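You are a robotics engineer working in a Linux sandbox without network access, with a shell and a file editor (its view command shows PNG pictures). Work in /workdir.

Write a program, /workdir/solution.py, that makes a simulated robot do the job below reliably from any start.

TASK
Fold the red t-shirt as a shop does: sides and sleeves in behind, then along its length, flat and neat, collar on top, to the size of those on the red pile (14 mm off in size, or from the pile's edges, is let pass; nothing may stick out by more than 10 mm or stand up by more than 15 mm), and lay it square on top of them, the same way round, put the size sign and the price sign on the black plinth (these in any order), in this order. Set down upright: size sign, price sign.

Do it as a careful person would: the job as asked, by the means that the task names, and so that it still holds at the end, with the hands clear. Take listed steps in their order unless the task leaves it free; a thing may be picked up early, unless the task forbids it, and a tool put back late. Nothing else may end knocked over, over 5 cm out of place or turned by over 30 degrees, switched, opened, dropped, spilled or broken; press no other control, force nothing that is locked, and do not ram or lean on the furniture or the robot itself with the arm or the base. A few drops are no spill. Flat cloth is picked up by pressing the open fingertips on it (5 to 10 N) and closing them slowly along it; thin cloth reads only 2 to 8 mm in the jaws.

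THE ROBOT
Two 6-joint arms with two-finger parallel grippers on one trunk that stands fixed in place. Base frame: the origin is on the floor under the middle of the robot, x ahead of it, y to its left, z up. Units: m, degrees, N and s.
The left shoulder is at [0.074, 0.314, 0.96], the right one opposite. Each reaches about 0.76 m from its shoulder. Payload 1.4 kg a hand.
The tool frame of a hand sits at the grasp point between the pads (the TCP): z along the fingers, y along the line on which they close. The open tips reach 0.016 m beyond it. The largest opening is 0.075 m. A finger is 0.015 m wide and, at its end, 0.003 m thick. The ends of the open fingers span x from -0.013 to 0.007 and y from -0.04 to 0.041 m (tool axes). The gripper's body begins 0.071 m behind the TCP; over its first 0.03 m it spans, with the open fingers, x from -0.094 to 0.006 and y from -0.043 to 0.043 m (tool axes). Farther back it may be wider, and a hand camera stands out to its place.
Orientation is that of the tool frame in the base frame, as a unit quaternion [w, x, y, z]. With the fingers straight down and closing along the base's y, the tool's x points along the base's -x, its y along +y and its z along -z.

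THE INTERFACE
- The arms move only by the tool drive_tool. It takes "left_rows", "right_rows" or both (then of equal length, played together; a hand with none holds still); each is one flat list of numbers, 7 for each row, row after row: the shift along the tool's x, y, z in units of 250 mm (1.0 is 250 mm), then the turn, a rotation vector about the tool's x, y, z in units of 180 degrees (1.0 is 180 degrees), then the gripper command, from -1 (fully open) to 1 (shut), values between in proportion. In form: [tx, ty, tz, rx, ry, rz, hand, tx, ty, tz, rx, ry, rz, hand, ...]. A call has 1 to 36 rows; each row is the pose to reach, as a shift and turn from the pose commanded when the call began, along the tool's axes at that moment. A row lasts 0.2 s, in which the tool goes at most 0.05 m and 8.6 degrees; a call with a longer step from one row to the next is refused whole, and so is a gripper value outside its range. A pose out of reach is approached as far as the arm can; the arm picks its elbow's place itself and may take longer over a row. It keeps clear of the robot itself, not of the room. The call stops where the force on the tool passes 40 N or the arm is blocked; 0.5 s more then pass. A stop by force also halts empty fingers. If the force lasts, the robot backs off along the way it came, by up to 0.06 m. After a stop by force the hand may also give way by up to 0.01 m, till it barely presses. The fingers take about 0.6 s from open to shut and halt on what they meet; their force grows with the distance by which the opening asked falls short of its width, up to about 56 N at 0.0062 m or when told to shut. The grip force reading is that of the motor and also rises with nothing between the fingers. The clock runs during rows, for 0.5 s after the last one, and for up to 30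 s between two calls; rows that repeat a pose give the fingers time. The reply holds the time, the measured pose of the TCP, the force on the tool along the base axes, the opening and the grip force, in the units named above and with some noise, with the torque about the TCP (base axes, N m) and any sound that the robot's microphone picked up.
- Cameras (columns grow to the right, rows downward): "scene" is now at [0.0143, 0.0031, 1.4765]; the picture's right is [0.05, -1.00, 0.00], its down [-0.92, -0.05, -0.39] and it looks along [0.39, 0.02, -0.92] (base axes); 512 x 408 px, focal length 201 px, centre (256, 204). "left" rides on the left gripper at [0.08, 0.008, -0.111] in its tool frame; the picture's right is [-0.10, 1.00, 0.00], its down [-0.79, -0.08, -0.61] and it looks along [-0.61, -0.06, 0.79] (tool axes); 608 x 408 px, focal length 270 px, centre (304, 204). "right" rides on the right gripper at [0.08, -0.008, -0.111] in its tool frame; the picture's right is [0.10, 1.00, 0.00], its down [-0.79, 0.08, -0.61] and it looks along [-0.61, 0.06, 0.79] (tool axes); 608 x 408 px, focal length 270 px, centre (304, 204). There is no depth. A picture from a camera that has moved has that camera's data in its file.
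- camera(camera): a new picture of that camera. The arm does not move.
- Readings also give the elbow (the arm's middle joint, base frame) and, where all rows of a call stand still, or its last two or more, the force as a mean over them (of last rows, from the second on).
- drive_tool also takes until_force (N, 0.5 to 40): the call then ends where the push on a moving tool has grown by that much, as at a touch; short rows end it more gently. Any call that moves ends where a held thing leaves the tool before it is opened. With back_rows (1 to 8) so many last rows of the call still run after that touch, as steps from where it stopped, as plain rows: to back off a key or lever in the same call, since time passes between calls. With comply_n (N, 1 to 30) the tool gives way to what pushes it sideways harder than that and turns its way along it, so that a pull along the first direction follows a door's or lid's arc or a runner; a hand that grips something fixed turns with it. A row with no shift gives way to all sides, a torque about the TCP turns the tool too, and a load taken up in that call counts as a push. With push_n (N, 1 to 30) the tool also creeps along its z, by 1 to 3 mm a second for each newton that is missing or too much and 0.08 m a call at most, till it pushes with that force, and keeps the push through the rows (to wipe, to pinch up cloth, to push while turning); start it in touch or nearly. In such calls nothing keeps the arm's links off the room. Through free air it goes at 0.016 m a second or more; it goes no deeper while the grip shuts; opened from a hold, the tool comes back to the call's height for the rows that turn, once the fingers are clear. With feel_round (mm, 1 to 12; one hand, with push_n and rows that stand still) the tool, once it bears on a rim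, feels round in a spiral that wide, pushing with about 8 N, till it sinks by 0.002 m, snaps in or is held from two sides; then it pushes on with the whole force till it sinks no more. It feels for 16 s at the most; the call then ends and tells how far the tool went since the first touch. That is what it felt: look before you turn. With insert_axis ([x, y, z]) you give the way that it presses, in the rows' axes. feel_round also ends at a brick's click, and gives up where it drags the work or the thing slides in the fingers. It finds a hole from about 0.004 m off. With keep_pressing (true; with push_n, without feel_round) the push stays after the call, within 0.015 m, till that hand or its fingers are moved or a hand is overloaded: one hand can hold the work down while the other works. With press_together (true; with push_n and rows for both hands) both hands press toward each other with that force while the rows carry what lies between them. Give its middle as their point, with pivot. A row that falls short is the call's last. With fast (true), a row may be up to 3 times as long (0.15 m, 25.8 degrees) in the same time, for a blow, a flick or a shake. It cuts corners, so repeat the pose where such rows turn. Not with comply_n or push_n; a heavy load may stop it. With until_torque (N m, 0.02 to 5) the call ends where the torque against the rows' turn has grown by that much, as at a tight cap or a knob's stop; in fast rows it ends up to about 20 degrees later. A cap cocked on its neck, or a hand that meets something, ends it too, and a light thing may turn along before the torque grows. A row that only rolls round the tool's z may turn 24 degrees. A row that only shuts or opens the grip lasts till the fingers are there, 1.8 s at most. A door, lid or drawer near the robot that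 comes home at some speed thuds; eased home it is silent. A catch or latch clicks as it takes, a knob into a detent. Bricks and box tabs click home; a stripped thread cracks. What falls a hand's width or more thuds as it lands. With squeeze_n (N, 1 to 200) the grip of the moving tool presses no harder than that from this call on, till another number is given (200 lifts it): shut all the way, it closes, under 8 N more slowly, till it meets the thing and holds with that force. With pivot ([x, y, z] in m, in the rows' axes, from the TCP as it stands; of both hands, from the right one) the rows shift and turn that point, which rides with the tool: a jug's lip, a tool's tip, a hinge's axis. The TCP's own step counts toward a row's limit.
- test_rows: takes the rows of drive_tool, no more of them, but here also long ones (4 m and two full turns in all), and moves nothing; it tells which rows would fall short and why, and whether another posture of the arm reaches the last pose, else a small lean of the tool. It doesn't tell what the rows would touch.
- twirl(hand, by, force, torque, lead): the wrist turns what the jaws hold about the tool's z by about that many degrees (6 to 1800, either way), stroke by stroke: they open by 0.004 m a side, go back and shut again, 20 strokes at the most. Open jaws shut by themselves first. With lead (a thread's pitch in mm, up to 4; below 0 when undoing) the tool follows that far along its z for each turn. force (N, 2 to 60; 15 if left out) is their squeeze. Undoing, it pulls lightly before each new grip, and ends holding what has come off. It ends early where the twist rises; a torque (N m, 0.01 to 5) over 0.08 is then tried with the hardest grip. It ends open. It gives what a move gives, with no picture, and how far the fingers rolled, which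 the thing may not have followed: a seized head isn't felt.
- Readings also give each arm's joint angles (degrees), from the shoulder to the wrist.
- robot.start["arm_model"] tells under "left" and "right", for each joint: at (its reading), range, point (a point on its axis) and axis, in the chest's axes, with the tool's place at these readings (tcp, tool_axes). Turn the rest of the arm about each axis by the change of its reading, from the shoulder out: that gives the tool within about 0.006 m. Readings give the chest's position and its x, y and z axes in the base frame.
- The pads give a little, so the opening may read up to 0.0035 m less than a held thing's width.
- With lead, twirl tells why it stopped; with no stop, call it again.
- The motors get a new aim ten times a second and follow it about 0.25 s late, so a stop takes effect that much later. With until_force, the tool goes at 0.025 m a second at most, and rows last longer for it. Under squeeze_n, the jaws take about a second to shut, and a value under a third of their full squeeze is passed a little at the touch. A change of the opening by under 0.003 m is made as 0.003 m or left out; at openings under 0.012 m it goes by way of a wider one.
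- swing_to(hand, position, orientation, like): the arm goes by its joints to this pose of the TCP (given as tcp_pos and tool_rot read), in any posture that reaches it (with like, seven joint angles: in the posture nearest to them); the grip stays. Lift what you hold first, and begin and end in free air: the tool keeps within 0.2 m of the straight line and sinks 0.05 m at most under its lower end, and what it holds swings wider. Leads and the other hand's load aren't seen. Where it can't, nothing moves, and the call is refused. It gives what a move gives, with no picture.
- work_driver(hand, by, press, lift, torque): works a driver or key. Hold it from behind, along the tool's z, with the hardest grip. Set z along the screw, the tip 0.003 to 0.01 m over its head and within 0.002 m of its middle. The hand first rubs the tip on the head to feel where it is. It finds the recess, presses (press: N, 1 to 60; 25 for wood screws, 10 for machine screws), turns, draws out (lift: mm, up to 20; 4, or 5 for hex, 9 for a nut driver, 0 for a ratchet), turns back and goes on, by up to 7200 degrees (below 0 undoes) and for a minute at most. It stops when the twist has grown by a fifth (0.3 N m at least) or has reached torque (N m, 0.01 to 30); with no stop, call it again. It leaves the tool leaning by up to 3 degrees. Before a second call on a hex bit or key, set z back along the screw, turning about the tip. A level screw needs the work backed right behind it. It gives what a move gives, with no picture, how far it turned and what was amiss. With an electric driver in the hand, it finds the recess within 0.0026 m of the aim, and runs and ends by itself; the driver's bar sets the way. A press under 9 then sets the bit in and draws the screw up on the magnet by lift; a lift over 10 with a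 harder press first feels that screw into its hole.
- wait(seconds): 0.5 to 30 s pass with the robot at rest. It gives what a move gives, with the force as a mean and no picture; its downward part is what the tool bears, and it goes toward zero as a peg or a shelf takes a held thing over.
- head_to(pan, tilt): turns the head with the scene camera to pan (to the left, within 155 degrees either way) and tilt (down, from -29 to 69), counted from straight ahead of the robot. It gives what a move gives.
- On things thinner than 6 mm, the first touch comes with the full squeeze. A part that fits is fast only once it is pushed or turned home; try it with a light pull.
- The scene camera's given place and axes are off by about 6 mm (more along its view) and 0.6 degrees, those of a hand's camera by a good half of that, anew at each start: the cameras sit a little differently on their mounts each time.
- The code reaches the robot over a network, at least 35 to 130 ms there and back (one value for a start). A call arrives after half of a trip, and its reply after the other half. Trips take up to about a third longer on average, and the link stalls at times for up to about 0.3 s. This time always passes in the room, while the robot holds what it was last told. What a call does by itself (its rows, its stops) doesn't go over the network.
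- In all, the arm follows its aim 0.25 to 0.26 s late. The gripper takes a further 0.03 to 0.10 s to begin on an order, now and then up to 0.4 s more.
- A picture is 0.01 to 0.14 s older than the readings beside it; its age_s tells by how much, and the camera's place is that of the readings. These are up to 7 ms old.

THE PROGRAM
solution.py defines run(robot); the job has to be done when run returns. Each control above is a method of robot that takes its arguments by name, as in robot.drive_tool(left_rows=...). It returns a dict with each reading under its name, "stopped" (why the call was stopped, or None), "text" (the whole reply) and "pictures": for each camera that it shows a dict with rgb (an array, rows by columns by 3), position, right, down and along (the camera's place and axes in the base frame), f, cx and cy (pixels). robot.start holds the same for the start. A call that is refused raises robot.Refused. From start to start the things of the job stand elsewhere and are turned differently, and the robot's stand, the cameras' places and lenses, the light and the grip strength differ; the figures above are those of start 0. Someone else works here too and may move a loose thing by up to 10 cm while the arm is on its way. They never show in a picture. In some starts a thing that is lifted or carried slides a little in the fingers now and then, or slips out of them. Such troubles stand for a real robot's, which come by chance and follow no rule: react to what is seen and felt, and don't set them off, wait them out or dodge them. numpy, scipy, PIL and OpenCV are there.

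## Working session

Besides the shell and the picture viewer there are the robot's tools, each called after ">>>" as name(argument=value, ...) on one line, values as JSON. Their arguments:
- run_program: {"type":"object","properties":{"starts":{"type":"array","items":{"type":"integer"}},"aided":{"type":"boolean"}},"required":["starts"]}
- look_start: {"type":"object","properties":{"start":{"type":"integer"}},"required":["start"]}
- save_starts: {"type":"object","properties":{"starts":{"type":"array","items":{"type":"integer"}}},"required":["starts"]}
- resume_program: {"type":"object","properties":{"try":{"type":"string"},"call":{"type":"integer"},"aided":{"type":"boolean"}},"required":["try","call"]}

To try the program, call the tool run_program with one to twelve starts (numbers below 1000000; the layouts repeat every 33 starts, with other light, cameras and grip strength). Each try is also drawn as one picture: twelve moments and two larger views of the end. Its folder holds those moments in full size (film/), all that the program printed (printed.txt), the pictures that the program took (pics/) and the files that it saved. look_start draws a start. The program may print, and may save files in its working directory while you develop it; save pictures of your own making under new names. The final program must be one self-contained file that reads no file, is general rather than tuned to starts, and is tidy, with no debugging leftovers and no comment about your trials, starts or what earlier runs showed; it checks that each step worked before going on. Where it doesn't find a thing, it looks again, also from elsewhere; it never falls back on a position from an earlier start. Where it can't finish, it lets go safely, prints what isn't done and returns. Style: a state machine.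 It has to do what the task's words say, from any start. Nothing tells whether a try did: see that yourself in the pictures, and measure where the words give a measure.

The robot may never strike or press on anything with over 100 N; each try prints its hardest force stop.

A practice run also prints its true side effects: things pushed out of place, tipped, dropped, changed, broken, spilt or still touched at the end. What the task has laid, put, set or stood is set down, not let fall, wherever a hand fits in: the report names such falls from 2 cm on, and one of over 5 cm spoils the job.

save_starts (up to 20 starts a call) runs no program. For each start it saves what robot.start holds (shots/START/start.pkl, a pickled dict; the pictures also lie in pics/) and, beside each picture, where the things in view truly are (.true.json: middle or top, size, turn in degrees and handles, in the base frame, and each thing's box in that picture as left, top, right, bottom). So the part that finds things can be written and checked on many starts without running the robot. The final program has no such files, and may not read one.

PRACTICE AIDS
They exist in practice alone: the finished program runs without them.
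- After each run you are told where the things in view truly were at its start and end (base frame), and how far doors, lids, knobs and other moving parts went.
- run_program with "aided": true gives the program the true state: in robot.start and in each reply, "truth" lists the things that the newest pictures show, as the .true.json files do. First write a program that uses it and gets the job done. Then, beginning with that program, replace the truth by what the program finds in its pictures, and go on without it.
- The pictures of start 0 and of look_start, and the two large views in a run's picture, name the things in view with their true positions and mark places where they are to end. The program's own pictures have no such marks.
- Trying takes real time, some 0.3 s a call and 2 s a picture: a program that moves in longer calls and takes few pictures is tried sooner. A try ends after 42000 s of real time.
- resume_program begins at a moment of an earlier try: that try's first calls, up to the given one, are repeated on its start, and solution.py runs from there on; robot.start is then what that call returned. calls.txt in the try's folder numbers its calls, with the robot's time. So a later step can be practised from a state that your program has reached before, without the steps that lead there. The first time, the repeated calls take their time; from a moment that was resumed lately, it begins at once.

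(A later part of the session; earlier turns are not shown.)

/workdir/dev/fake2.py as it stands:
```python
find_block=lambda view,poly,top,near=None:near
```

```bash
cd /workdir; cat src/e_pile.py src/g_job.py
```

```text
# ---------------------------------------------------------------- sliding the pile

PILE_GYRATION = 0.072  # turning the pile by a radian is as hard as sliding it this far
MOST_SLANT, MOST_OFFSET = 20, 0.04  # of an easy push, against the normal and the middle of the side that it bears on
STROKE, PUSH_LEAD = 0.16, 0.003  # the longest push between two looks, and how far the fingers bear ahead of their tips

# Stances of the pushing hand, the best first: its heading against the push and its tilt.
LOADED_STANCES = ((180, -13), (180, -20), (0, 47), (180, -7), (180, 0), (180, 6), (180, 12))
BARE_STANCES = ((180, -7), (180, -13), (180, 0), (180, -20), (0, 47), (180, 6), (180, 12))


class Push:
    """A push on the left or the right side of the lowest shirt, which takes the pile on an arc from start to end."""

    def __init__(self, start, end):
        self.start, self.end = start, end
        self.turn = end.yaw - start.yaw
        ahead, aside = 2 * start.towards(end, 0.5).local(end.origin) + 1e-9
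        self.length, self.side = np.hypot(ahead, aside), -np.sign(aside)
        self.offset = (PILE_GYRATION**2 * np.radians(self.turn) + self.side * WIDTH / 2 * ahead) / aside
        strain = max(abs(np.degrees(np.arctan(ahead / aside))) / MOST_SLANT, abs(self.offset) / MOST_OFFSET)
        self.cost = 0.02 + self.length * (1 + 0.3 * strain**2 + 10 * max(strain - 1, 0))

    def frame(self, share):
        scale = share * np.sinc(share * self.turn / 360) / np.sinc(self.turn / 360)
        chord = turn("z", (share - 1) * self.turn / 2) @ (self.end.origin - self.start.origin)
        return Frame(self.start.origin + scale * chord, self.start.yaw + share * self.turn)

    def frames(self):
        return [self.frame(share) for share in np.linspace(0, 1, int(self.length / 0.02) + 2)]

    def stroke(self, stances, blocks):
        """A hand, its opening and its poses, with both fingertips low on the side; None if no hand reaches."""
        offset, frames = np.clip(self.offset, -0.06, 0.06), self.frames()
        places = [(frames[0], 0.025, 0.06), (frames[0], 0.025, 0)] + [(frame, PUSH_LEAD, 0) for frame in frames]
        places += [(frames[-1], 0.025, 0), (frames[-1], 0.025, 0.06)]
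        choices = itertools.product(range(-52, 53, 4), stances, HANDS[::-1])
        for lean, stance, hand in sorted(choices, key=lambda choice: abs(choice[0]) + 8 * stances.index(choice[1])):
            slope, poses = np.sin(np.radians(abs(lean))), []
            opening = min(FULL_OPEN, 0.01 / max(slope, 0.01), 2 * (0.068 - abs(offset)))
            leaning = turn("z", -90 * self.side) @ turn("x", lean) @ attitude(*stance)
            for frame, back, height in places:
                pose = (frame.at(offset, self.side * (WIDTH / 2 + back), 0.005 + slope * opening / 2 + height),
                        frame.axes @ leaning)
                if not (reachable(hand, *pose, 0.016) and keeps_clear(*pose, opening, blocks)):
                    break
                poses.append(pose)
            else:
                return hand, opening, poses
        return None


def plan_push(pile, goal, stances, blocks):
    """The next push and its stroke: straight to the goal, or the first of two that keep best clear of the blocks."""
    def clearance(frame):
        return min(gap(frame.world(PILE), block.outline) for block in blocks)

    plans = [[Push(pile, goal)]]
    for length, side, slant, offset in itertools.product((0.03, 0.05, 0.08, 0.12, 0.16, 0.22), (-1, 1),
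                                                         np.radians(np.linspace(-1, 1, 5) * MOST_SLANT),
                                                         np.linspace(-0.06, 0.06, 13)):
        ahead, aside = length * np.sin(slant), -side * length * np.cos(slant)
        half = np.degrees(offset * aside - side * WIDTH / 2 * ahead) / PILE_GYRATION**2 / 2
        if abs(half) < 20:
            via = pile.moved(0, 0, half).moved(ahead, aside, half)
            plans.append([Push(pile, via), Push(via, goal)])
    least, lowest, best = min(clearance(pile), clearance(goal), 0.015), np.inf, None
    for cost, plan in sorted(((sum(push.cost for push in plan), plan) for plan in plans), key=lambda pair: pair[0]):
        if cost > lowest:
            break
        cost += 20 * max(least - min(clearance(frame) for push in plan for frame in push.frames()), 0)
        push = Push(pile, plan[0].frame(1 / np.ceil(plan[0].length / STROKE)))
        stroke = cost < lowest and push.stroke(stances, blocks)
        if stroke:
            lowest, best = cost, (push, stroke)
    if not best:
        raise Failed("no hand can reach the side of the pile")
    return best


def push_pile(arms, hand, opening, poses):
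    over, beside, *path, back, away = poses
    arms.travel(hand, *over, opening)
    arms.move(hand, beside[0] + 0.003 * UP, speed=0.08)
    arms.trim(hand, beside[0], 0.002)
    droop = (arms.target(hand)[0] - arms.tip(hand)[0]) * UP
    if not arms.follow({hand: [(tip + droop, rot) for tip, rot in path + path[-1:] * 2]}, speed=0.07):
        raise Failed("the hand was stopped while sliding the pile")
    arms.follow({hand: [back, away]}, speed=0.1)
    arms.park(hand)

# ---------------------------------------------------------------- the job

HEAD_POSES = ((-5, 58), (-25, 52), (20, 64))
ATTEMPTS, VISITS = 4, 16  # how often a state may fail, and how often it may be entered
PILE_MEETS, PACKAGE_MEETS = -0.12, 0.07  # the y at which both hands reach the pile and the folded t-shirt


class Job:
    """A state machine. Each state looks, acts, checks the outcome and gives the next state."""

    def __init__(self, robot):
        self.robot = robot
        self.arms = Arms(robot)
        self.table = self.edge = self.plinth = self.pile = self.home = self.shirt = self.spot = None
        self.sides = list(HANDS)
        self.to_do = ["folding the t-shirt", "laying it on the pile", "putting the signs on the plinth"]

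    def run(self):
        state, visits, failures = self.survey, [], []
        while state:
            visits.append(state)
            if failures.count(state) >= ATTEMPTS or visits.count(state) > VISITS:
                state = self.return_pile if state in (self.fetch_pile, self.stack) else None
                continue
            try:
                state = state()
            except (Failed, self.robot.Refused) as trouble:
                print(f"{state.__name__}: {trouble}")
                failures.append(state)
                if not self.let_go():
                    break
        print("Not done: " + ", ".join(self.to_do) if self.to_do else "The job is done.")

    # ------------------------------------------------------------ looking

    def find(self, finder):
        """What the finder makes of a view from the head; it looks again from elsewhere if need be."""
        for attempt, pose in enumerate(HEAD_POSES):
            if attempt:
                self.arms.turn_head(*pose)
            try:
                return finder(self.arms.look("scene"))
            except Failed as trouble:
                last = trouble
            finally:
                if attempt:
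                    self.arms.turn_head(*HEAD_POSES[0])
        raise last

    def find_shirt(self, outline, keep=off_cuffs):
        """Finds the shirt anew by the outline that it should have by now. Gives the view, with the pile left out."""
        def finder(view):
            view = view.without(self.pile, PILE * 1.05, PILE_TOP)
            score, frame = match_outline(view, view.red_mask(), outline, CLOTH, self.shirt.yaw + np.arange(-30, 31, 3))
            if score < 0.6:
                raise Failed("the t-shirt does not have the shape that it should")
            return view, fit_outline(view.lift(view.cloth_edges(), 0.003), frame, outline, keep)[0]

        view, self.shirt = self.find(finder)
        return view

    def find_unmoved_part(self):
        """Finds the shirt by the parts that the fold of the present side leaves where they are."""
        sign = SIGN[self.sides[0]]
        outline, sure = (SHIRT, off_cuffs) if len(self.sides) == 2 else (HALF_FOLDED, off_lower_sides)
        return self.find_shirt(outline, lambda local: sure(local) & (sign * local[:, 1] < 0.045))

    def find_package(self):
        def finder(view):
            view = view.without(self.pile, PILE * 1.05, PILE_TOP)
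            return view, find_block(view, PACKAGE, PACKAGE_TOP, self.shirt)

        view, self.shirt = self.find(finder)
        return view

    def find_pile(self, outline, top):
        self.pile = self.find(lambda view: find_block(view.without(self.shirt, outline, top), PILE, PILE_TOP, self.pile))

    def locate_sign(self, view, name):
        return find_sign(view, self.table, self.plinth, name)

    def find_signs(self):
        return {name: self.find(lambda view: self.locate_sign(view, name)) for name in SIGN_NAMES}

    # ------------------------------------------------------------ helpers

    def park(self, hands=HANDS):
        for hand in hands:
            self.arms.park(hand)

    def choose_spot(self):
        """The place for the folding: near the robot, and far enough from the pile for the hands to work."""
        self.spot = Frame((max(self.edge + 0.012, 0.265), max(self.pile.world(PILE)[:, 1].max() + 0.205, 0)), 0)

    def meeting(self):
        return Frame((max(self.edge + 0.095, 0.4), PACKAGE_MEETS), 0)

    def slide_pile(self, goal, stances):
        push, stroke = plan_push(self.pile, goal, stances, [Block(self.plinth, PLINTH, PLINTH_TOP)])
        push_pile(self.arms, *stroke)
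        self.pile = push.end

    def let_go(self):
        """Lowers what is held, opens the hands and takes them away."""
        arms = self.arms
        try:
            for hand in HANDS[::-1]:
                if arms.opening[hand] < HOLDS_CLOTH < arms.width(hand):
                    arms.shift({hand: UP * min(SIGN_GRIP - arms.height(hand), 0)}, until_force=8)
                arms.grip([hand], max(arms.opening[hand], min(arms.width(hand) + 0.03, FULL_OPEN)), 3,
                          squeeze_n=FULL_SQUEEZE)
                arms.rise([hand], 0.12)
            self.park(sorted(HANDS, key=lambda hand: -arms.tip(hand)[0][0]))
        except (Failed, self.robot.Refused) as trouble:
            print(f"The hands could not be taken away: {trouble}")
            return False
        return True

    def bring_sign(self, hand, name, signs, goals):
        """Takes a sign to one of the goals, with a close look from over it before the grip."""
        blocks = [Block(self.plinth, PLINTH, PLINTH_TOP), Block(self.pile, CORNERS * (LENGTH, WIDTH) / 2, 0.08)]
        blocks += [signs[other] for other in SIGN_NAMES if other != name]
        sign = signs[name]
        for _ in range(4):
            grip, goal, route = plan_sign(hand, sign, goals, self.table, blocks)
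            self.arms.travel(hand, *grip.hover(sign.frame, sign.base), grip.opening)
            before, sign = sign.frame, self.locate_sign(self.arms.look(hand), name)
            turned = wrap(sign.frame.yaw - before.yaw, 180)
            sign = sign_block(Frame(sign.frame.origin, before.yaw + turned), sign.base)
            route = grip.possible(sign.frame, sign.base, blocks) and sign_route(grip, sign, goal, self.table, blocks)
            if route and sign.frame.distance(before) < 0.015 and abs(turned) < 20:
                move_sign(self.arms, sign, grip, goal, route)
                return self.park([hand])
        raise Failed(f"the {name} is not where the hand can take it")

    def free_places(self, xs, ys, yaws, signs, name):
        """Places on the table that are well clear of the other sign."""
        frames = [Frame((x, y), yaw) for x, y, yaw in itertools.product(xs, ys, yaws)]
        return [sign_block(frame) for frame in frames if inside(frame.origin, self.table) > 0.055
                and all(frame.distance(sign.frame) > 0.11 for other, sign in signs.items() if other != name)]

    # ------------------------------------------------------------ states

    def survey(self):
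        """Calibrates hands and cameras on the open shirt, and finds the things."""
        arms = self.arms
        arms.calibration = Calibration()
        self.park()
        arms.turn_head(*HEAD_POSES[0])
        shirt = self.find(find_open_shirt)
        shots = [arms.shot("scene")]
        for hand in HANDS:
            for posture in survey_poses(hand, shirt, 8):
                arms.swing(hand, posture.joints, FULL_OPEN)
                shots.append(arms.shot(hand))
            arms.park(hand)
        if self.find(find_open_shirt).distance(shirt) > 0.004:
            raise Failed("the t-shirt has been moved")
        self.shirt, shares = arms.calibration.fit(shots, shirt)
        if np.median(shares) < 0.7:
            raise Failed("the views of the t-shirt don't agree")
        self.table = self.find(find_table)
        xs = np.arange(0.1, 0.6, 0.002)
        self.edge = xs[np.argmax(inside(np.column_stack([xs, 0 * xs]), self.table) > 0)]
        self.plinth = self.find(lambda view: find_plinth(view, self.table))
        self.find_pile(SHIRT, CLOTH)
        self.choose_spot()
        return self.clear_room

    def clear_room(self):
        """Stands the signs aside where they are in the way of the folding."""
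        room = hull(np.vstack([self.shirt.world(SHIRT), self.spot.world(CORNERS * (0.2, 0.225) + (0.17, 0)),
                               self.meeting().world([(0.02, 0.225), (0.12, 0.225)])]))
        signs = self.find_signs()
        in_the_way = [name for name in SIGN_NAMES if gap(signs[name].outline, room) < 0.025]
        if not in_the_way:
            return self.centre_shirt
        name = max(in_the_way, key=lambda name: signs[name].frame.origin[1])
        goals = self.free_places(np.arange(0.3, 0.6, 0.03), np.arange(0.3, 0.6, 0.03), (0, 90, 180, 270), signs, name)
        goals = sorted((goal for goal in goals if gap(goal.outline, room) > 0.06),
                       key=lambda goal: goal.frame.distance(signs[name].frame) + 0.5 * abs(goal.frame.origin[0] - 0.42))
        self.bring_sign("left", name, signs, goals)
        return self.clear_room

    def centre_shirt(self):
        """Draws the open shirt to where both arms reach all of it."""
        self.find_shirt(SHIRT)
        ahead, aside = self.spot.local(self.shirt.at(0.2, 0)) - (0.2, 0)
        if ahead > 0.025 or abs(aside) > 0.025 or abs(self.shirt.yaw) > 6:
            holds = {hand: (0.04, 0.1 * SIGN[hand], 0) for hand in HANDS}
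            press_and_drag(self.arms, holds, self.shirt.way_to(self.spot))
            self.park()
            self.shirt = self.spot
            self.find_shirt(SHIRT)
        return self.fold_hem_corner

    def fold_hem_corner(self):
        hand = self.sides[0]
        self.find_shirt(SHIRT if len(self.sides) == 2 else HALF_FOLDED)
        fold_corner(self.arms, hand, self.shirt)
        self.park([hand])
        return self.fold_side

    def fold_side(self):
        hand = self.sides[0]
        view = self.find_unmoved_part()
        fold_sleeve(self.arms, hand, self.shirt, find_sleeve(view, self.shirt, SIGN[hand]))
        self.park([hand])
        self.sides.pop(0)
        return self.fold_hem_corner if self.sides else self.turn_round

    def turn_round(self):
        """Turns the collar to the robot, so that it points away after the last fold, as on the pile."""
        self.find_shirt(STRIP, off_lower_sides)
        middle = self.spot.moved(STRIP_LENGTH / 2 - 0.01 * (self.spot.origin[0] > self.edge + 0.03), 0, 174)
        goal = middle.moved(-STRIP_LENGTH / 2, 0)
        turn_strip(self.arms, self.shirt, goal)
        self.park(HANDS[::-1])
        self.shirt = goal
        return self.fold_length

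    def fold_length(self):
        view = self.find_shirt(STRIP, off_lower_sides)
        self.shirt = fold_across(self.arms, view, self.shirt)
        self.park()
        self.to_do.pop(0)
        return self.line_up

    def line_up(self):
        """Slides the package to the left, which makes room for the pile between the arms."""
        self.find_package()
        goal = self.meeting()
        ahead, aside = goal.local(self.shirt.origin)
        if ahead < 0.03 and -0.012 < aside < 0.025 and abs(self.shirt.yaw) < 12:
            self.find_pile(PACKAGE * 1.05, PACKAGE_TOP)
            self.home = self.pile
            self.to_do.append("sliding the pile back")
            return self.fetch_pile
        shift_package(self.arms, "left", self.shirt, goal)
        self.park(["left"])
        self.shirt = goal
        return self.line_up

    def fetch_pile(self):
        """Slides the pile, a push at a time, to where both hands reach it."""
        x, y, _ = self.home.origin
        goal = Frame((max(x - 0.2 * (PILE_MEETS - y), min(x, 0.47)), PILE_MEETS), 4)
        self.find_pile(PACKAGE * 1.05, PACKAGE_TOP)
        if self.pile.origin[1] > PILE_MEETS - 0.02 and abs(self.pile.yaw - goal.yaw) < 12:
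            return self.stack
        self.slide_pile(goal, BARE_STANCES)
        return self.fetch_pile

    def stack(self):
        self.find_package()
        lay_on_pile(self.arms, self.shirt, self.pile)
        self.park()
        self.to_do.pop(0)
        return self.return_pile

    def return_pile(self):
        """Slides the pile, a push at a time, back to where it stood, but not tight against the plinth."""
        tight = max(0.025 - gap(self.home.world(PILE), self.plinth.world(PLINTH)), 0)
        goal = Frame(self.home.origin + tight * unit(self.home.origin - self.plinth.origin), self.home.yaw)
        self.pile = self.find(lambda view: find_block(view, PILE, PILE_TOP + 0.02, self.pile))
        if self.pile.distance(goal) < 0.018 and abs(self.pile.yaw - goal.yaw) < 12:
            self.to_do.remove("sliding the pile back")
            return self.place_signs if len(self.to_do) == 1 else None
        self.slide_pile(goal, LOADED_STANCES)
        return self.return_pile

    def place_signs(self):
        """The left hand brings each sign to the middle of the table, the right one from there to the plinth."""
        signs = self.find_signs()
        waiting = [name for name in SIGN_NAMES if inside(self.plinth.local(signs[name].outline), PLINTH).min() < 0.003]
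        if not waiting:
            self.to_do.pop(0)
            return None
        name = min(waiting, key=lambda name: signs[name].frame.origin[1])
        if signs[name].frame.origin[1] > 0.06:
            xs = min(self.plinth.origin[0], 0.39) + vec(0, 0.04, 0.08)
            self.bring_sign("left", name, signs, self.free_places(xs, (0, 0.04), (0, 180, 90, 270), signs, name))
        else:
            taken = [self.plinth.local(signs[other].frame.origin)[1] for other in SIGN_NAMES if other not in waiting]
            v = 0.043 if taken and taken[0] < 0 else -0.043
            goals = [sign_block(self.plinth.moved(u, v, yaw), PLINTH_TOP) for u in (0, -0.011) for yaw in (-90, 90)]
            self.bring_sign("right", name, signs, goals)
        return self.place_signs


def run(robot):
    Job(robot).run()
```

```bash
cd /workdir; cat src/b_view2.py src/c_cal.py src/f_signs.py; cat dev/dbg.py dev/e26.py
```

```text
SIGN_SIZE = vec(0.052, 0.026, 0.042)
SIGN_NAMES = ("size sign", "price sign")  # the white one and the yellow one
CORNERS = np.array([(-1, 1), (1, 1), (1, -1), (-1, -1)])
SIGN_FOOT = CORNERS * SIGN_SIZE[:2] / 2
PLINTH, PLINTH_TOP = CORNERS * (0.035, 0.092), 0.015
MID_TABLE = CORNERS * (0.22, 0.5) + (0.55, 0)


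def tints(view, table):
    """How blue, how warm and how light each pixel is, next to the wood of the table."""
    rgb = cv2.GaussianBlur(view.rgb.astype(np.float32), (0, 0), 0.6) + 4
    wood = (inside(view.ground(0), table) > 0) & ~view.red_mask()
    if wood.sum() < 2000:
        raise Failed("the table is not in view")
    wood &= rgb[..., 1] > 0.6 * np.percentile(rgb[wood, 1], 90)
    return [tint / np.median(tint[wood]) for tint in (rgb[..., 2] / rgb[..., 1], rgb[..., 0] / rgb[..., 1], rgb[..., 1])]


def find_table(view):
    """The outline of the table top, a little inside its edges."""
    blue, warm, light = tints(view, MID_TABLE)
    wood = (np.abs(blue - 1) < 0.07) & (np.abs(warm - 1) < 0.05) & (light > 0.5)
    labels, count = ndimage.label(ndimage.binary_opening(wood, np.ones((5, 5))))
    if not count:
        raise Failed("the table is not in view")
    return hull(view.ground(0)[ndimage.binary_erosion(labels == np.bincount(labels[labels > 0]).argmax()), :2])


def find_plinth(view, table):
    dark = (tints(view, table)[2] < 0.45) & ~view.red_mask() & (inside(view.ground(0), table) > 0)
    score, frame = match_outline(view, dark, PLINTH, PLINTH_TOP / 2, range(-30, 31, 3))
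    if score < 0.6:
        raise Failed("the black plinth is not in view")
    return frame


def sign_block(frame, base=0.0):
    return Block(frame, SIGN_FOOT, base + SIGN_SIZE[2], base)


def find_sign(view, table, plinth, name):
    """A sign that stands upright on the table or on the plinth; its frame is in its middle and heads along it."""
    blue, _, light = tints(view, table)
    white = name == SIGN_NAMES[0]
    if white:
        cloth = ndimage.binary_dilation(ndimage.binary_fill_holes(view.red_mask()))
        wood = ((np.abs(blue - 1) < 0.08) & (light > 0.5) & ~cloth) + np.float32(1e-6)
        gloss = cv2.blur(blue * wood, (81, 81)) / cv2.blur(wood, (81, 81))
        strength = np.clip((blue - gloss - 0.02) / 0.14, 0, 1) * np.clip((light - 0.45) / 0.2, 0, 1) * ~cloth
    else:
        strength = np.clip((0.9 - blue) / 0.3, 0, 1) * np.clip((light - 0.3) / 0.2, 0, 1)
    strength *= inside(view.ground(0), table) > 0
    labels, top = ndimage.label(ndimage.binary_opening(strength > 0.6, np.ones((3, 3))))[0], view.ground(SIGN_SIZE[2])

    def drawn(pose, base, pixels, seen):
        """The sign as it would look; the sides of the white one take on more or less of the tint of the wood."""
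        frame = Frame(pose[:2], pose[2] * 1000)
        faces = [view.project(np.array([frame.at(*corner, base + z) for corner in SIGN_FOOT])) for z in (0, SIGN_SIZE[2])]
        whole, lid = (np.clip(0.5 + inside(pixels, hull(p)) / 2, 0, 1) for p in (np.vstack(faces), faces[1]))
        sides = whole - lid
        return lid + sides * (np.clip((sides * (seen - lid)).sum() / ((sides**2).sum() + 1), 0, 1) if white else 1)

    best = (0.25, None)
    for label, box in enumerate(ndimage.find_objects(labels), 1):
        blob = top[labels == label, :2]
        if not 0.025 < np.ptp(blob, axis=0).max() < 0.12:
            continue
        base = PLINTH_TOP * (inside(plinth.local(blob.mean(0)), PLINTH) > 0)
        margin = (box[0].stop - box[0].start + box[1].stop - box[1].start) // 5 + 2
        window = tuple(slice(max(s.start - margin, 0), s.stop + margin) for s in box)
        pixels, seen = view.pixels()[window], strength[window]
        for yaw in (0, 0.06, 0.12):
            fit = optimize.least_squares(lambda pose: (drawn(pose, base, pixels, seen) - seen).ravel(),
                                         np.r_[blob.mean(0), yaw], x_scale=0.01, max_nfev=20)
            shape = drawn(fit.x, base, pixels, seen)
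            misfit = 2 * fit.cost / (shape**2).sum().clip(1)
            if misfit < best[0] and shape[1:-1, 1:-1].sum() > 0.97 * shape.sum():
                best = (misfit, sign_block(Frame(fit.x[:2], wrap(fit.x[2] * 1000, 180)), base))
    if best[1] is None:
        raise Failed(f"the {name} is not in view, or not upright")
    return best[1]

# ---------------------------------------------------------------- calibration

ARM_MEAN = np.r_[0, -0.02, 0.005, 0, 0, 0, 0.014, 0.004, 0.008, 0.003, 0, 0, 0]
ARM_SPREAD = np.r_[0.012, 0.012, 0.012, 0.04, 0.04, 0.06, 0.006, 0.005, 0.005, 0.003, 0.003, 0.003, 0.006]
MOUNT_SPREAD = np.r_[0.004, 0.004, 0.006, 0.006, 0.006, 0.006]
FINGER_ENDS = np.array([(0.006, -0.039, 0.0155), (0.006, 0.039, 0.0155)])


def mount_model(view, about):
    """How a camera's shift and turn on its mount move the view, as a shift of `about` and a turn."""
    return np.block([[view.axes, np.cross(view.axes.T, about - view.origin).T], [np.zeros((3, 3)), view.axes]])


def survey_poses(hand, shirt, count):
    """Poses from which the hand's camera sees the shirt, chosen to show the arm's errors best."""
    rng = np.random.default_rng(0)
    candidates = []
    for _ in range(1500):
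        rot = attitude(rng.uniform(-130, 130), rng.uniform(-15, 45), rng.uniform(-30, 30))
        aim = shirt.at(rng.uniform(0.08, 0.22), rng.uniform(-0.06, 0.06))
        pos = aim - rot @ (vec(-0.35, 0, 0.94) * rng.uniform(0.2, 0.34) + HAND_CAMERA)
        posture = Posture(hand, pos, rot)
        if posture.reachable(0.02) and pos[2] > TABLE + 0.12 and min(pos[0], posture.cuff[0]) > 0.24:
            candidates.append((posture, posture.error_model() / vec(2, 2, 2, 8, 8, 8)[:, None] * 1000))
    if len(candidates) < count:
        raise Failed(f"the {hand} hand can't get a view of the t-shirt")
    known, chosen = np.diag(ARM_SPREAD**-2), []
    for _ in range(count):
        gains = [np.linalg.slogdet(known + model.T @ model)[1] for _, model in candidates]
        posture, model = candidates.pop(int(np.argmax(gains)))
        known += model.T @ model
        chosen.append(posture)
    return sorted(chosen, key=lambda posture: posture.joints[5] * -SIGN[hand])


def find_finger_ends(views, expected):
    """The pixels of the open fingers' ends: the top of what stays dark in all the views."""
    still = np.percentile([view.rgb.max(-1) for view in views], 85, axis=0)
    found = []
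    for column, row in np.round(expected).astype(int):
        patch = still[row - 30:row + 40, column - 25:column + 26]
        labels, _ = ndimage.label(patch < (patch.min() + np.median(patch[:10])) / 2)
        rows, columns = np.nonzero(labels == np.bincount(labels[labels > 0]).argmax())
        found.append((column - 25 + columns[rows <= rows.min() + 1].mean(), row - 30 + rows.min() - 0.5))
    return np.array(found)


class Calibration:
    """Where hands and cameras truly are, given the readings."""

    def __init__(self):
        self.arm = {hand: ARM_MEAN.copy() for hand in HANDS}
        self.mount = {camera: np.zeros(6) for camera in HANDS + ("scene",)}

    def error(self, hand, pos, rot):
        return Posture(hand, pos, rot).error_model() @ self.arm[hand]

    def to_true(self, hand, pos, rot):
        error = self.error(hand, pos, rot)
        return pos + error[:3], exp_turn(error[3:]) @ rot

    def to_read(self, hand, pos, rot):
        read = pos, rot
        for _ in range(3):
            error = self.error(hand, *read)
            read = pos - error[:3], exp_turn(-error[3:]) @ rot
        return read

    def view(self, camera, view, pose):
        if camera == "scene":
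            return view.corrected(self.mount[camera])
        return view.corrected(self.mount[camera], self.error(camera, *pose), pose[0])

    def fit(self, shots, shirt):
        """Adjusts all errors till every shot (camera, view, pose) shows the open shirt in one place.

        Gives the shirt's frame and the share of each shot's edge points that fit.
        """
        blocks = [self.arm["left"], self.mount["left"], self.arm["right"], self.mount["right"], self.mount["scene"]]
        columns = {"left": np.arange(19), "right": np.arange(19, 38), "scene": np.arange(38, 44)}
        mean = np.r_[ARM_MEAN, np.zeros(6), ARM_MEAN, np.zeros(12)]
        spread = np.r_[ARM_SPREAD, MOUNT_SPREAD, ARM_SPREAD, MOUNT_SPREAD, 0.015, 0.015, 0.02, 0.012, 0.012, 0.012]
        edges = [view.cloth_edges() for _, view, _ in shots]
        edges = [e[::len(e) // 250 + 1] for e in edges]
        fingers = {}
        for hand in HANDS:
            own = [shot for shot in shots if shot[0] == hand]
            _, view, (pos, rot) = own[0]
            ends = pos + FINGER_ENDS @ rot.T
            fingers[hand] = view, ends, find_finger_ends([shot[1] for shot in own], view.project(ends))

        for scale in (20, 15, 10, 6, 4, 2, 1.5, 1, 0.7, 0.7, 0.7, 0.7):
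            normal = np.diag(np.r_[spread**-2, 1, 1, 1])
            pull = np.r_[(mean - np.concatenate(blocks)) / spread**2, 0, 0, 0]
            shares = []
            for (camera, raw, pose), pixels in zip(shots, edges):
                view = self.view(camera, raw, pose)
                points = view.lift(pixels, CLOTH)
                local = shirt.local(points)
                offset, outward, distance = polygon_offsets(local, SHIRT)
                rays = points - view.origin
                slope = outward @ shirt.axes[:, :2].T
                slope[:, 2] = -(slope * rays).sum(1) / rays[:, 2]
                about = view.origin if pose is None else pose[0]
                model = mount_model(view, about)
                if pose is not None:
                    model = np.hstack([Posture(camera, *pose).error_model(), model])
                rows = np.zeros((len(points), 47))
                rows[:, columns[camera]] = np.hstack([slope, np.cross(points - about, slope)]) @ model
                rows[:, 44:] = np.column_stack([-outward, outward[:, 0] * local[:, 1] - outward[:, 1] * local[:, 0]])
                per_metre = view.focal / (rays @ view.axes[:, 2]) / np.linalg.norm(slope, axis=1)
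                near = (distance < 0.04) & off_cuffs(local)
                weight = 0.1 * near * per_metre**2 / (1 + (offset * per_metre / scale) ** 2)
                normal += rows.T @ (rows * weight[:, None])
                pull -= rows.T @ (weight * offset)
                shares.append((distance < 0.004).sum() / max(near.sum(), 30))
            for hand, (raw, ends, pixels) in fingers.items():
                miss = (raw.corrected(self.mount[hand]).project(ends) - pixels).ravel()
                rows = np.zeros((4, 47))
                for k, nudge in enumerate(np.eye(6) * 1e-4):
                    nudged = (raw.corrected(self.mount[hand] + nudge).project(ends) - pixels).ravel()
                    rows[:, columns[hand][13 + k]] = (nudged - miss) / 1e-4
                weight = 1 / (1 + (np.abs(miss).max() / (3 * scale + 3)) ** 2)
                normal += weight * rows.T @ rows
                pull -= weight * rows.T @ miss
            step = np.linalg.solve(normal, pull)
            for block, change in zip(blocks, np.split(step, (13, 19, 32, 38, 44))):
                block += change
            shirt = shirt.moved(step[44], step[45], np.degrees(step[46]))
        return shirt, np.array(shares)


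# ---------------------------------------------------------------- handling the signs

SIGN_GRIP, SIGN_CARRY, SIGN_HOVER = 0.013, 0.009, 0.08  # heights: of the fingertips at it, of it when carried, over it
SIGN_SQUEEZE, FULL_SQUEEZE = 30, 200


class SignGrip:
    """A grip from above, with the hand turned by `heading` against the sign and leaning ahead by `tilt`."""

    def __init__(self, hand, heading, tilt):
        self.hand, self.heading, self.tilt = hand, heading, tilt
        self.span = SIGN_SIZE[0] if heading % 180 else SIGN_SIZE[1]
        self.opening = min(self.span + 0.03, FULL_OPEN)

    def pose(self, frame, height):
        rot = attitude(frame.yaw + self.heading, self.tilt)
        return frame.at(0, 0, height + SIGN_GRIP + 0.008) + 0.008 * rot[:, 2], rot

    def possible(self, frame, height, blocks):
        """Whether the hand can be at a sign there, with its fingers and its camera clear of the blocks."""
        tip, rot = self.pose(frame, height)
        return reachable(self.hand, tip, rot, 0.016) and keeps_clear(tip, rot, self.opening, blocks)

    def hover(self, frame, base):
        tip, rot = self.pose(frame, base + SIGN_HOVER - SIGN_GRIP)
        return tip, lean_to_reach(self.hand, tip, rot, most=30)


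def sign_route(grip, sign, goal, table, blocks):
    """Frames and heights for a low way round the blocks; low, so that a sign that slips does not fall far."""
    hand, start = grip.hand, sign.frame

    def unwound(frame):
        radial = bearing(frame.origin - arm_base(hand))
        return Frame(frame.origin, radial + wrap(frame.yaw + grip.heading - radial) - grip.heading)

    start, end = unwound(start), unwound(goal.frame)
    middle = start.towards(end, 0.5)
    detours = sorted(itertools.product(np.arange(-0.15, 0.16, 0.05), repeat=2), key=np.linalg.norm)
    for step in detours:
        via = Frame(middle.origin[:2] + step, middle.yaw)
        route = []
        for frame in start.way_to(via) + via.way_to(end)[1:]:
            foot = hull(frame.world(SIGN_FOOT))
            near = [block.top for block in blocks if gap(foot, block.outline) < 0.035]
            height = SIGN_CARRY + max([0] + [top for top in near if top <= PLINTH_TOP])
            if (inside(foot, table).min() < 0.01 or not grip.possible(frame, height, blocks)
                    or any(block.top > PLINTH_TOP and gap(foot, block.outline) < 0.008 for block in blocks)):
                break
            route.append((frame, height))
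        else:
            return route
    return None


def plan_sign(hand, sign, goals, table, blocks):
    """The easiest grip with which the hand can bring the sign to one of the goals, that goal, and the route."""
    grips = [SignGrip(hand, heading, tilt) for heading in (0, 90, 180, 270) for tilt in range(0, 46, 5)]
    for grip in sorted(grips, key=lambda grip: grip.tilt + (22 if grip.heading % 180 else 0)):
        if grip.possible(sign.frame, sign.base, blocks):
            for goal in [goal for goal in goals if grip.possible(goal.frame, goal.base, blocks)][:4]:
                route = sign_route(grip, sign, goal, table, blocks)
                if route:
                    return grip, goal, route
    raise Failed(f"the {hand} hand has no way to move the sign")


def move_sign(arms, sign, grip, goal, route):
    """From over the sign: takes it, carries it along the route and sets it down."""
    hand = grip.hand
    tip, rot = grip.pose(sign.frame, sign.base)
    arms.move(hand, tip + 0.04 * UP, rot, opening=grip.opening, speed=0.08)
    arms.trim(hand, tip + 0.04 * UP, 0.003)
    if not arms.shift({hand: -0.04 * UP}, speed=0.06):
        raise Failed("the hand was stopped on its way down to the sign")
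    arms.grip([hand], 0, 6, squeeze_n=SIGN_SQUEEZE)
    if abs(arms.width(hand) - grip.span) > 0.006:
        raise Failed("the fingers did not catch the sign")
    held = arms.tip(hand)[0] - tip
    path = [grip.pose(frame, height + held[2]) for frame, height in route]
    arms.move(hand, *path[0], speed=0.05)
    arms.trim(hand, path[0][0], 0.003)
    droop = arms.target(hand)[0][2] - arms.tip(hand)[0][2]
    if (not arms.follow({hand: [(tip + droop * UP, rot) for tip, rot in path[1:]]}, speed=0.12)
            or abs(arms.width(hand) - grip.span) > 0.006):
        raise Failed("the sign did not come along")
    arms.trim(hand, path[-1][0], 0.003)
    for _ in range(3):
        left = arms.tip(hand)[0][2] - grip.pose(goal.frame, goal.base + held[2])[0][2]
        if left < 0.0015:
            break
        arms.shift({hand: -min(left + 0.001, 0.012 if _ == 0 else 0.004) * UP}, speed=0.03)
    arms.follow({hand: [arms.target(hand)] * 4}, opening=grip.opening, squeeze_n=FULL_SQUEEZE)
    arms.rise([hand], goal.base + SIGN_HOVER, speed=0.08)

# ======== development aids
import time, json, os, glob, traceback
np.set_printoptions(precision=4,suppress=True,linewidth=170)
T0=time.time()
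LOG=open('log.txt','w',buffering=1)
def log(*a): LOG.write(' '.join(str(x) for x in a)+'\n')
_print=print
def print(*a): _print(*a); log('PRINT',*a)
_play=Arms.play
NC=[0]; TEXT=[]; LT=[0]; TRUTH={}
class Spy:
    def __init__(s,r): s.r=r
    def __getattr__(s,k):
        f=getattr(s.r,k)
        if k in('start','Refused'): return f
        def g(**kw):
            NC[0]+=1; r=f(**kw); LT[0]=r.get('t',LT[0])
            for t in r.get('truth') or []:
                n=t['name']+('' if 'folded' not in t['name'] else 'T' if t['centre'][2]>0.76 else 'B'); TRUTH[n]=t
            if k=='drive_tool': TEXT.append(r['text'])
            return r
        return g
_init=Arms.__init__
def init(self,robot): _init(self,Spy(robot))
Arms.__init__=init
def play(self,rows,**o):
    TEXT.clear(); ok=_play(self,rows,**o); l=self.reading
    extra=[x[:250] for x in '\n'.join(TEXT).split('\n') if x and not x.startswith(('left_','right_','chest','head','t:','left joints','right joints'))]
    for hand,rr in rows.items():
        want=rr[-1][0]; tip,R=self.tip(hand)
        log(f"  #{NC[0]} t={l['t']} {hand[0]} n={len(rr)} tip={((tip-UP*TABLE)*1000).round(1)} d={((self.read_pose(hand)[0]-want)*1000).round(0)} z={R[:,2].round(2)} F={l[hand+'_force']} w={l[hand+'_gripper_width']*1000:.1f} gf={l[hand+'_finger_force']} wall={time.time()-T0:.0f}",o or '',extra or '','' if ok else 'NOTOK')
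    return ok
Arms.play=play
NS=[0]; STATE=['']
def snap(arms,cam,name):
    v=arms.calibration.view(*arms.shot(cam)); keep(v,cam,name); return v
def keep(v,cam,name):
    NS[0]+=1; f='v%02d_%s_%s'%(NS[0],name,cam[0]); cv2.imwrite(f+'.png',v.rgb[:,:,::-1])
    json.dump(dict(position=v.origin.tolist(),right=v.axes[:,0].tolist(),down=v.axes[:,1].tolist(),along=v.axes[:,2].tolist(),f=v.focal,cx=v.centre[0]+.5,cy=v.centre[1]+.5),open(f+'.json','w'))
    log('  pic',f)
Arms.look=lambda self,cam: snap(self,cam,STATE[0])
def fr(F): return '(%.4f %.4f %.1f)'%(F.origin[0],F.origin[1],F.yaw)
def number(): return int(os.getcwd().split('start')[-1])
def counter():
    try: k=int(open('/workdir/dev/counter').read())
    except Exception: k=0
    open('/workdir/dev/counter','w').write(str(k+1)); return k
def profile(view,shirt,name):
    l=shirt.local(view.lift(view.cloth_edges(),0.005)); out=[]
    for s in (1,-1):
        row=[]
        for u in (0.02,0.07,0.12,0.17,0.22,0.27,0.31):
            m=(np.abs(l[:,0]-u)<0.012)&(l[:,1]*s>0.04)&(l[:,1]*s<0.16)
            row.append(np.median(l[m,1]*s)*1000 if m.sum()>2 else np.nan)
        out.append(row)
    out=np.array(out); f=lambda r:' '.join('%4.0f'%x for x in r)
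    log('  PROF %-14s'%name,'L',f(out[0]),'| R',f(out[1]),'| W',f(out.sum(0)))
def overhead(arms,hand,point,dist=0.33):
    best=None
    for yaw in range(-120,121,15):
      for tilt in range(-10,46,5):
        rot=attitude(yaw,tilt); ray=rot@unit(vec(-0.42,0,0.9)); cam=point-ray*dist; pos=cam-rot@HAND_CAMERA
        P=Posture(hand,pos,rot)
        if P.reachable(0.022) and np.all(np.abs(P.joints)<(135,107,163,79,70,108)) and (best is None or ray[2]<best[0]): best=(ray[2],pos+rot@TIP,rot)
    arms.travel(hand,best[1],best[2],FULL_OPEN)
def measure(arms,F,name,hand='right',z=0.0,side=True,dist=0.33):
    overhead(arms,hand,F.at(0,0,z),dist)
    v=snap(arms,hand,name+'top'); l=F.local(v.lift(v.cloth_edges(),z+0.01)); l=l[np.abs(l).max(1)<0.125]
    if len(l)>5: log('MEAS',name,fr(F),'u',np.percentile(l[:,0]*1000,(0.3,99.7)).round(),'v',np.percentile(l[:,1]*1000,(0.3,99.7)).round(),'size',np.diff(np.percentile(l*1000,(0.3,99.7),axis=0),axis=0).round())
    if side:
        a=bearing(F.origin-arm_base(hand)); t=F.at(0,0,z+0.08)-turn("z",a)[:,0]*0.15; arms.travel(hand,t,lean_to_reach(hand,t,attitude(a,45)),FULL_OPEN); snap(arms,hand,name+'side')
    arms.park(hand)
def truths(tag):
    for n,t in TRUTH.items():
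        if n=='red t-shirt': log('  TRUE',tag,'shirt',t['centre'],'top',t['top_z'],'own',t['own_corners'][:2],'neck',t['neck'])
        elif 'folded' in n and tag in('line_up','fetch_pile','stack','return_pile','place_signs','end'): log('  TRUE',tag,n[-1],t['centre'],t['yaw'],t['tilt'])
        elif 'sign' in n and tag in('clear_room','place_signs','end'): log('  TRUE',tag,n,t['centre'],t['yaw'],t['tilt'])
def enc(x):
    if isinstance(x,Frame): return dict(F=[*x.origin[:2],x.yaw])
    if isinstance(x,np.ndarray): return dict(A=x.tolist())
    if isinstance(x,dict): return dict(D={k:enc(v) for k,v in x.items()})
    if isinstance(x,(list,tuple)): return [enc(v) for v in x]
    return x.item() if isinstance(x,np.generic) else x
def dec(x):
    if isinstance(x,list): return [dec(v) for v in x]
    if isinstance(x,dict): return Frame(x['F'][:2],x['F'][2]) if 'F' in x else np.array(x['A']) if 'A' in x else {k:dec(v) for k,v in x['D'].items()}
    return x
SAVED=[]; BEFORE={}; STOP=[None]; FIRST=[None]
class Stop(Exception): pass
def traced(name,f):
    def g(self):
        if FIRST[0]: first=FIRST.pop(); FIRST.append(None); return getattr(self,first)
        STATE[0]=name; a=self.arms
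        SAVED.append(dict(t=LT[0],call=NC[0],state=name,job={k:enc(v) for k,v in self.__dict__.items() if k not in('robot','arms')},cal=enc(a.calibration.__dict__),aim=enc(a.aim),opening=a.opening)); json.dump(SAVED,open('states.json','w'))
        log('STATE',name,'call',NC[0],'t',LT[0],'shirt',self.shirt and fr(self.shirt),'pile',self.pile and fr(self.pile))
        if name in BEFORE: BEFORE[name](self)
        if STOP[0]==name: raise Stop()
        try: return f(self)
        except Failed: log(traceback.format_exc(limit=-3)); raise
        finally: truths(name)
    g.__name__=name; return g
_src=open('/workdir/src/g_job.py').read()
import re as _re
for _n in _re.findall(r'def (\w+)\(self\):',_src[_src.index('--- states'):]):
    if not _n.startswith('find_'): setattr(Job,_n,traced(_n,getattr(Job,_n)))
_fs=Job.find_shirt
def _find_shirt(self,*a,**k):
    v=_fs(self,*a,**k); log('  found',fr(self.shirt)); profile(v,self.shirt,STATE[0]); return v
Job.find_shirt=_find_shirt
_fp=Job.find_package
def _find_package(self):
    want=self.shirt; v=_fp(self); l=self.shirt.local(block_edges(v,self.shirt,PACKAGE,0.024)); log('  package',fr(self.shirt),'want',fr(want),'size',(np.ptp(l,axis=0)*1000).round()); return v
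Job.find_package=_find_package
_fsl=find_sleeve
def find_sleeve(view,shirt,sign):
    f=_fsl(view,shirt,sign); log('  sleeve swing %.1f'%(sign*(f.yaw-shirt.yaw))); return f
_ls=Job.locate_sign
def _locate(self,view,name):
    b=_ls(self,view,name); t=TRUTH.get(name); log('  sign',name,fr(b.frame),b.base,t and (((b.frame.origin-t['centre'])[:2]*1000).round(),round(wrap(b.frame.yaw-t['yaw'],180)))); return b
Job.locate_sign=_locate
_ms=move_sign
def move_sign(arms,sign,grip,goal,route):
    log('  MOVE',grip.hand,'heading',grip.heading,'tilt',grip.tilt,fr(sign.frame),'->',fr(goal.frame),len(route)); return _ms(arms,sign,grip,goal,route)
_pp=plan_push
def plan_push(pile,goal,stances,blocks):
    push,(h,o,p)=r=_pp(pile,goal,stances,blocks); truths('fetch_pile'); log('  PUSH',h,'open %.0f'%(o*1000),'z',p[2][1][:,2].round(2),fr(push.start),'->',fr(push.end),'goal',fr(goal),'offset %.0f'%(push.offset*1000)); return r
def setup(job): pass
def run(robot):
    job=Job(robot); t=robot.start['t']
    if t>1:
        for f in sorted(glob.glob('/workdir/runs/*_start%d/states.json'%number()),reverse=True):
            s=[s for s in json.load(open(f)) if abs(s['t']-t)<0.06]
            if s: break
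        s=s[0]; log('resumed',f,s['state']); job.__dict__.update({k:dec(v) for k,v in s['job'].items()}); job.arms.calibration.__dict__.update(dec(s['cal']))
        job.arms.aim={h:tuple(p) for h,p in dec(s['aim']).items()}; job.arms.opening=s['opening']; FIRST[0]=s['state']; NC[0]=s['call']+1
    setup(job)
    try: job.run()
    except Stop: pass
    except Exception: log('CRASH',traceback.format_exc()); _print('CRASH')
    log('END t',LT[0])
def setup(job):
    def laid(j):
        if not getattr(j,'judged',0): j.judged=1; measure(j.arms,j.pile,'laid',z=0.045,side=False); truths('end')
    def fin(j):
        if j.judged==1: j.judged=2; measure(j.arms,j.pile,'final',z=0.045); truths('end')
    BEFORE['return_pile']=laid; BEFORE['place_signs']=fin
    BEFORE['stack']=lambda j: measure(j.arms,j.shirt,'pk',hand='left',side=False)
```

```bash
cd /workdir; cat dev/fake.py | head -150; cat dev/g.sh; cat dev/h25.py; nproc; ls runs | tail -30
```

```text
"""dry run of solution.py against a kinematic stand-in (checks script errors, reach and row limits only)"""
import os,sys,pickle,shutil
sys.path.insert(0,'/workdir/dev')
import lay as LAY
k=int(sys.argv[1]); d='/tmp/fake_start%d'%k; shutil.rmtree(d,ignore_errors=True); os.makedirs(d); os.chdir(d)
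exec(open('/workdir/solution.py').read())
D=LAY.lay(k); cv=lambda f:Frame(f.origin,f.yaw); SG={n:sign_block(cv(f)) for n,f in D['signs'].items()}; W=[0.003]
class Fake:
    class Refused(Exception): pass
    def __init__(s):
        s.start=pickle.load(open('/workdir/shots/%d/start.pkl'%(k%33),'rb')); s.t=0; s.cmd={}; s.pose={}; s.w={h:0.075 for h in HANDS}
        for h in HANDS:
            w,x,y,z=s.start[h+'_tool_rot']; s.pose[h]=(np.array(s.start[h+'_tcp_pos']),Rotation.from_quat([x,y,z,w]).as_matrix())
    def r(s):
        o=dict(t=round(s.t,1),stopped=None,text='',pictures={})
        for h in HANDS:
            x,y,z,w=Rotation.from_matrix(s.pose[h][1]).as_quat()
            o.update({h+'_tcp_pos':s.pose[h][0].tolist(),h+'_tool_rot':[w,x,y,z],h+'_force':[0,0,0],h+'_gripper_width':s.w[h],h+'_finger_force':0})
        return o
    def wait(s,seconds): s.t+=seconds; return s.r()
    def head_to(s,**k): return s.r()
    def camera(s,camera): o=s.r(); o['pictures'][camera]=s.start['pictures'][camera]; return o
    def drive_tool(s,**kw):
        n=set()
        for h in HANDS:
            if h+'_rows' in kw:
                rows=np.array(kw[h+'_rows']).reshape(-1,7); n.add(len(rows)); p0,R0=s.cmd.get(h,s.pose[h]); p,R=p0,R0; assert len(rows)<=36
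                for r in rows:
                    p2,R2=p0+R0@r[:3]*0.25,R0@exp_turn(r[3:6]*np.pi)
                    m=3 if kw.get('fast') else 1; assert np.linalg.norm(p2-p)<=0.05*m and np.degrees(np.linalg.norm(log_turn(R.T@R2)))<=8.6*m,'row too long'
                    P=Posture(h,p2,R2)
                    if P.slack<0.003 or np.any(np.abs(P.joints)>(145,116,172,88,80,117)): log('UNREACHABLE',STATE[0],h,p2,P.joints.round(0),P.slack)
                    p,R=p2,R2
                s.cmd[h]=s.pose[h]=(p,R); s.w[h]=max((1-rows[-1,6])/2*0.075,W[0])
        for h in HANDS:
            p,R=s.pose[h]; z=J[0].arms.tip(h,(p,R))[0][2] if J else 9; s.pose[h]=(p+UP*max(0,TABLE-z),R)
        assert len(n)==1; s.t+=0.5+0.2*n.pop(); return s.r()
J=[]
def survey(self):
    J.append(self); self.park(); self.shirt=cv(D['shirt']); self.pile=cv(D['pile']); self.plinth=cv(D['plinth']); self.edge=D['edge']+0.003
    self.table=np.array([(self.edge,0.55),(0.9,0.55),(0.9,-0.7),(self.edge,-0.7)]); self.choose_spot(); log('spot',fr(self.spot)); return self.clear_room
Job.survey=survey
Arms.look=lambda s,c:None
Job.find_shirt=Job.find_package=Job.find_pile=lambda *a,**k:None
Job.locate_sign=lambda s,v,n:SG[n]
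find_plinth=lambda *a:cv(D['plinth'])
find_sleeve=lambda v,shirt,s:shirt.moved(*SHOULDER*(1,s),s*15).moved(*-SHOULDER*(1,s))
shoulder_corner=lambda v,strip,s:strip.at(0.33,0.064*s)
def block_edges(view,frame,polygon,top):
    a=np.linspace(0,1,30)[:,None,None]; return frame.world((polygon+(np.roll(polygon,-1,0)-polygon)*a).reshape(-1,2))
_m=move_sign
def move_sign(arms,sign,grip,goal,route):
    W[0]=grip.span; _m(arms,sign,grip,goal,route); W[0]=0.003
    SG[min(SG,key=lambda n:SG[n].frame.distance(sign.frame))]=goal
if os.path.exists('/workdir/dev/fake2.py'): exec(open('/workdir/dev/fake2.py').read())
def setup(job): pass
run(Fake()); LOG.close()
L=open('log.txt').read().split('\n'); _print(k,'\n'.join([x[:170] for x in L if x.startswith(('UNREACH',))][:2]+[x[:170] for x in L if x.startswith(('  MOVE','END'))][-int(sys.argv[2]):]))
if any('CRASH' in x for x in L): _print('\n'.join(L[-12:]))
#!/bin/bash
# g.sh RUN pattern : grep the logs
for s in $(ls -d /workdir/runs/${1}_start* | sed 's/.*start//' | sort -n); do echo "== $s"; grep -E "$2" /workdir/runs/${1}_start$s/log.txt | cut -c1-${3:-170}; done
exec(open('/workdir/dev/lay.py').read().split("if __name__")[0])
import time
YG=float(sys.argv[1]); cases=[]
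for d in sorted(glob.glob('runs/046_start*')):
    j=json.load(open(d+'/states.json'))[-1]['job']; F=lambda k:Frame(j[k]['F'][:2],j[k]['F'][2]); cases.append((d[-4:],F('pile'),F('plinth')))
for k in (6,8,9,10,13,19,22,25,28): d=lay(k); cases.append((k,d['pile'],d['plinth']))
for k,p,pl in cases:
    B=[Block(pl,PLINTH,PLINTH_TOP)]
    G=Frame((max(p.origin[0]-0.2*(YG-p.origin[1]),min(p.origin[0],0.47)),YG),4); out=[]; cur=p; t=time.time(); g=1
    for goal,st in ((G,BARE_STANCES),(p,LOADED_STANCES)):
        for i in range(7):
            if cur.distance(goal)<0.004 and abs(cur.yaw-goal.yaw)<1: break
            try: P,(h,o,poses)=plan_push(cur,goal,st,B)
            except Failed as e: out.append(str(e)); break
            out.append('%s%+.0f/%.0f/o%.0f/t%.0f'%(h[0],-P.side*P.length*100,P.offset*1000,o*1000,np.degrees(np.arcsin(P.side*(P.start.axes.T@poses[2][1])[1,2])))); cur=P.end; g=min([g]+[gap(f.world(PILE),B[0].outline) for f in P.frames()])
        out.append('|')
    print(k,'(%.2f %.2f %.0f)'%(*p.origin[:2],p.yaw),'gap %.0f %.0f'%(1000*gap(p.world(PILE),B[0].outline),g*1000),'%.2f'%G.origin[0],*out,'%.0fs'%(time.time()-t))
2
042_start856
043_start988
044_start856
045_start988
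046_start2013
046_start2017
046_start2021
046_start2024
046_start2025
046_start2026
046_start2031
046_start2032
046_start2036
046_start2039
046_start2040
046_start2045
047_start2021
048_start2021
049_start2013
049_start2020
049_start2026
049_start2029
049_start2032
049_start2033
049_start2039
049_start2045
049_start2047
049_start2048
049_start2051
049_start2056
```

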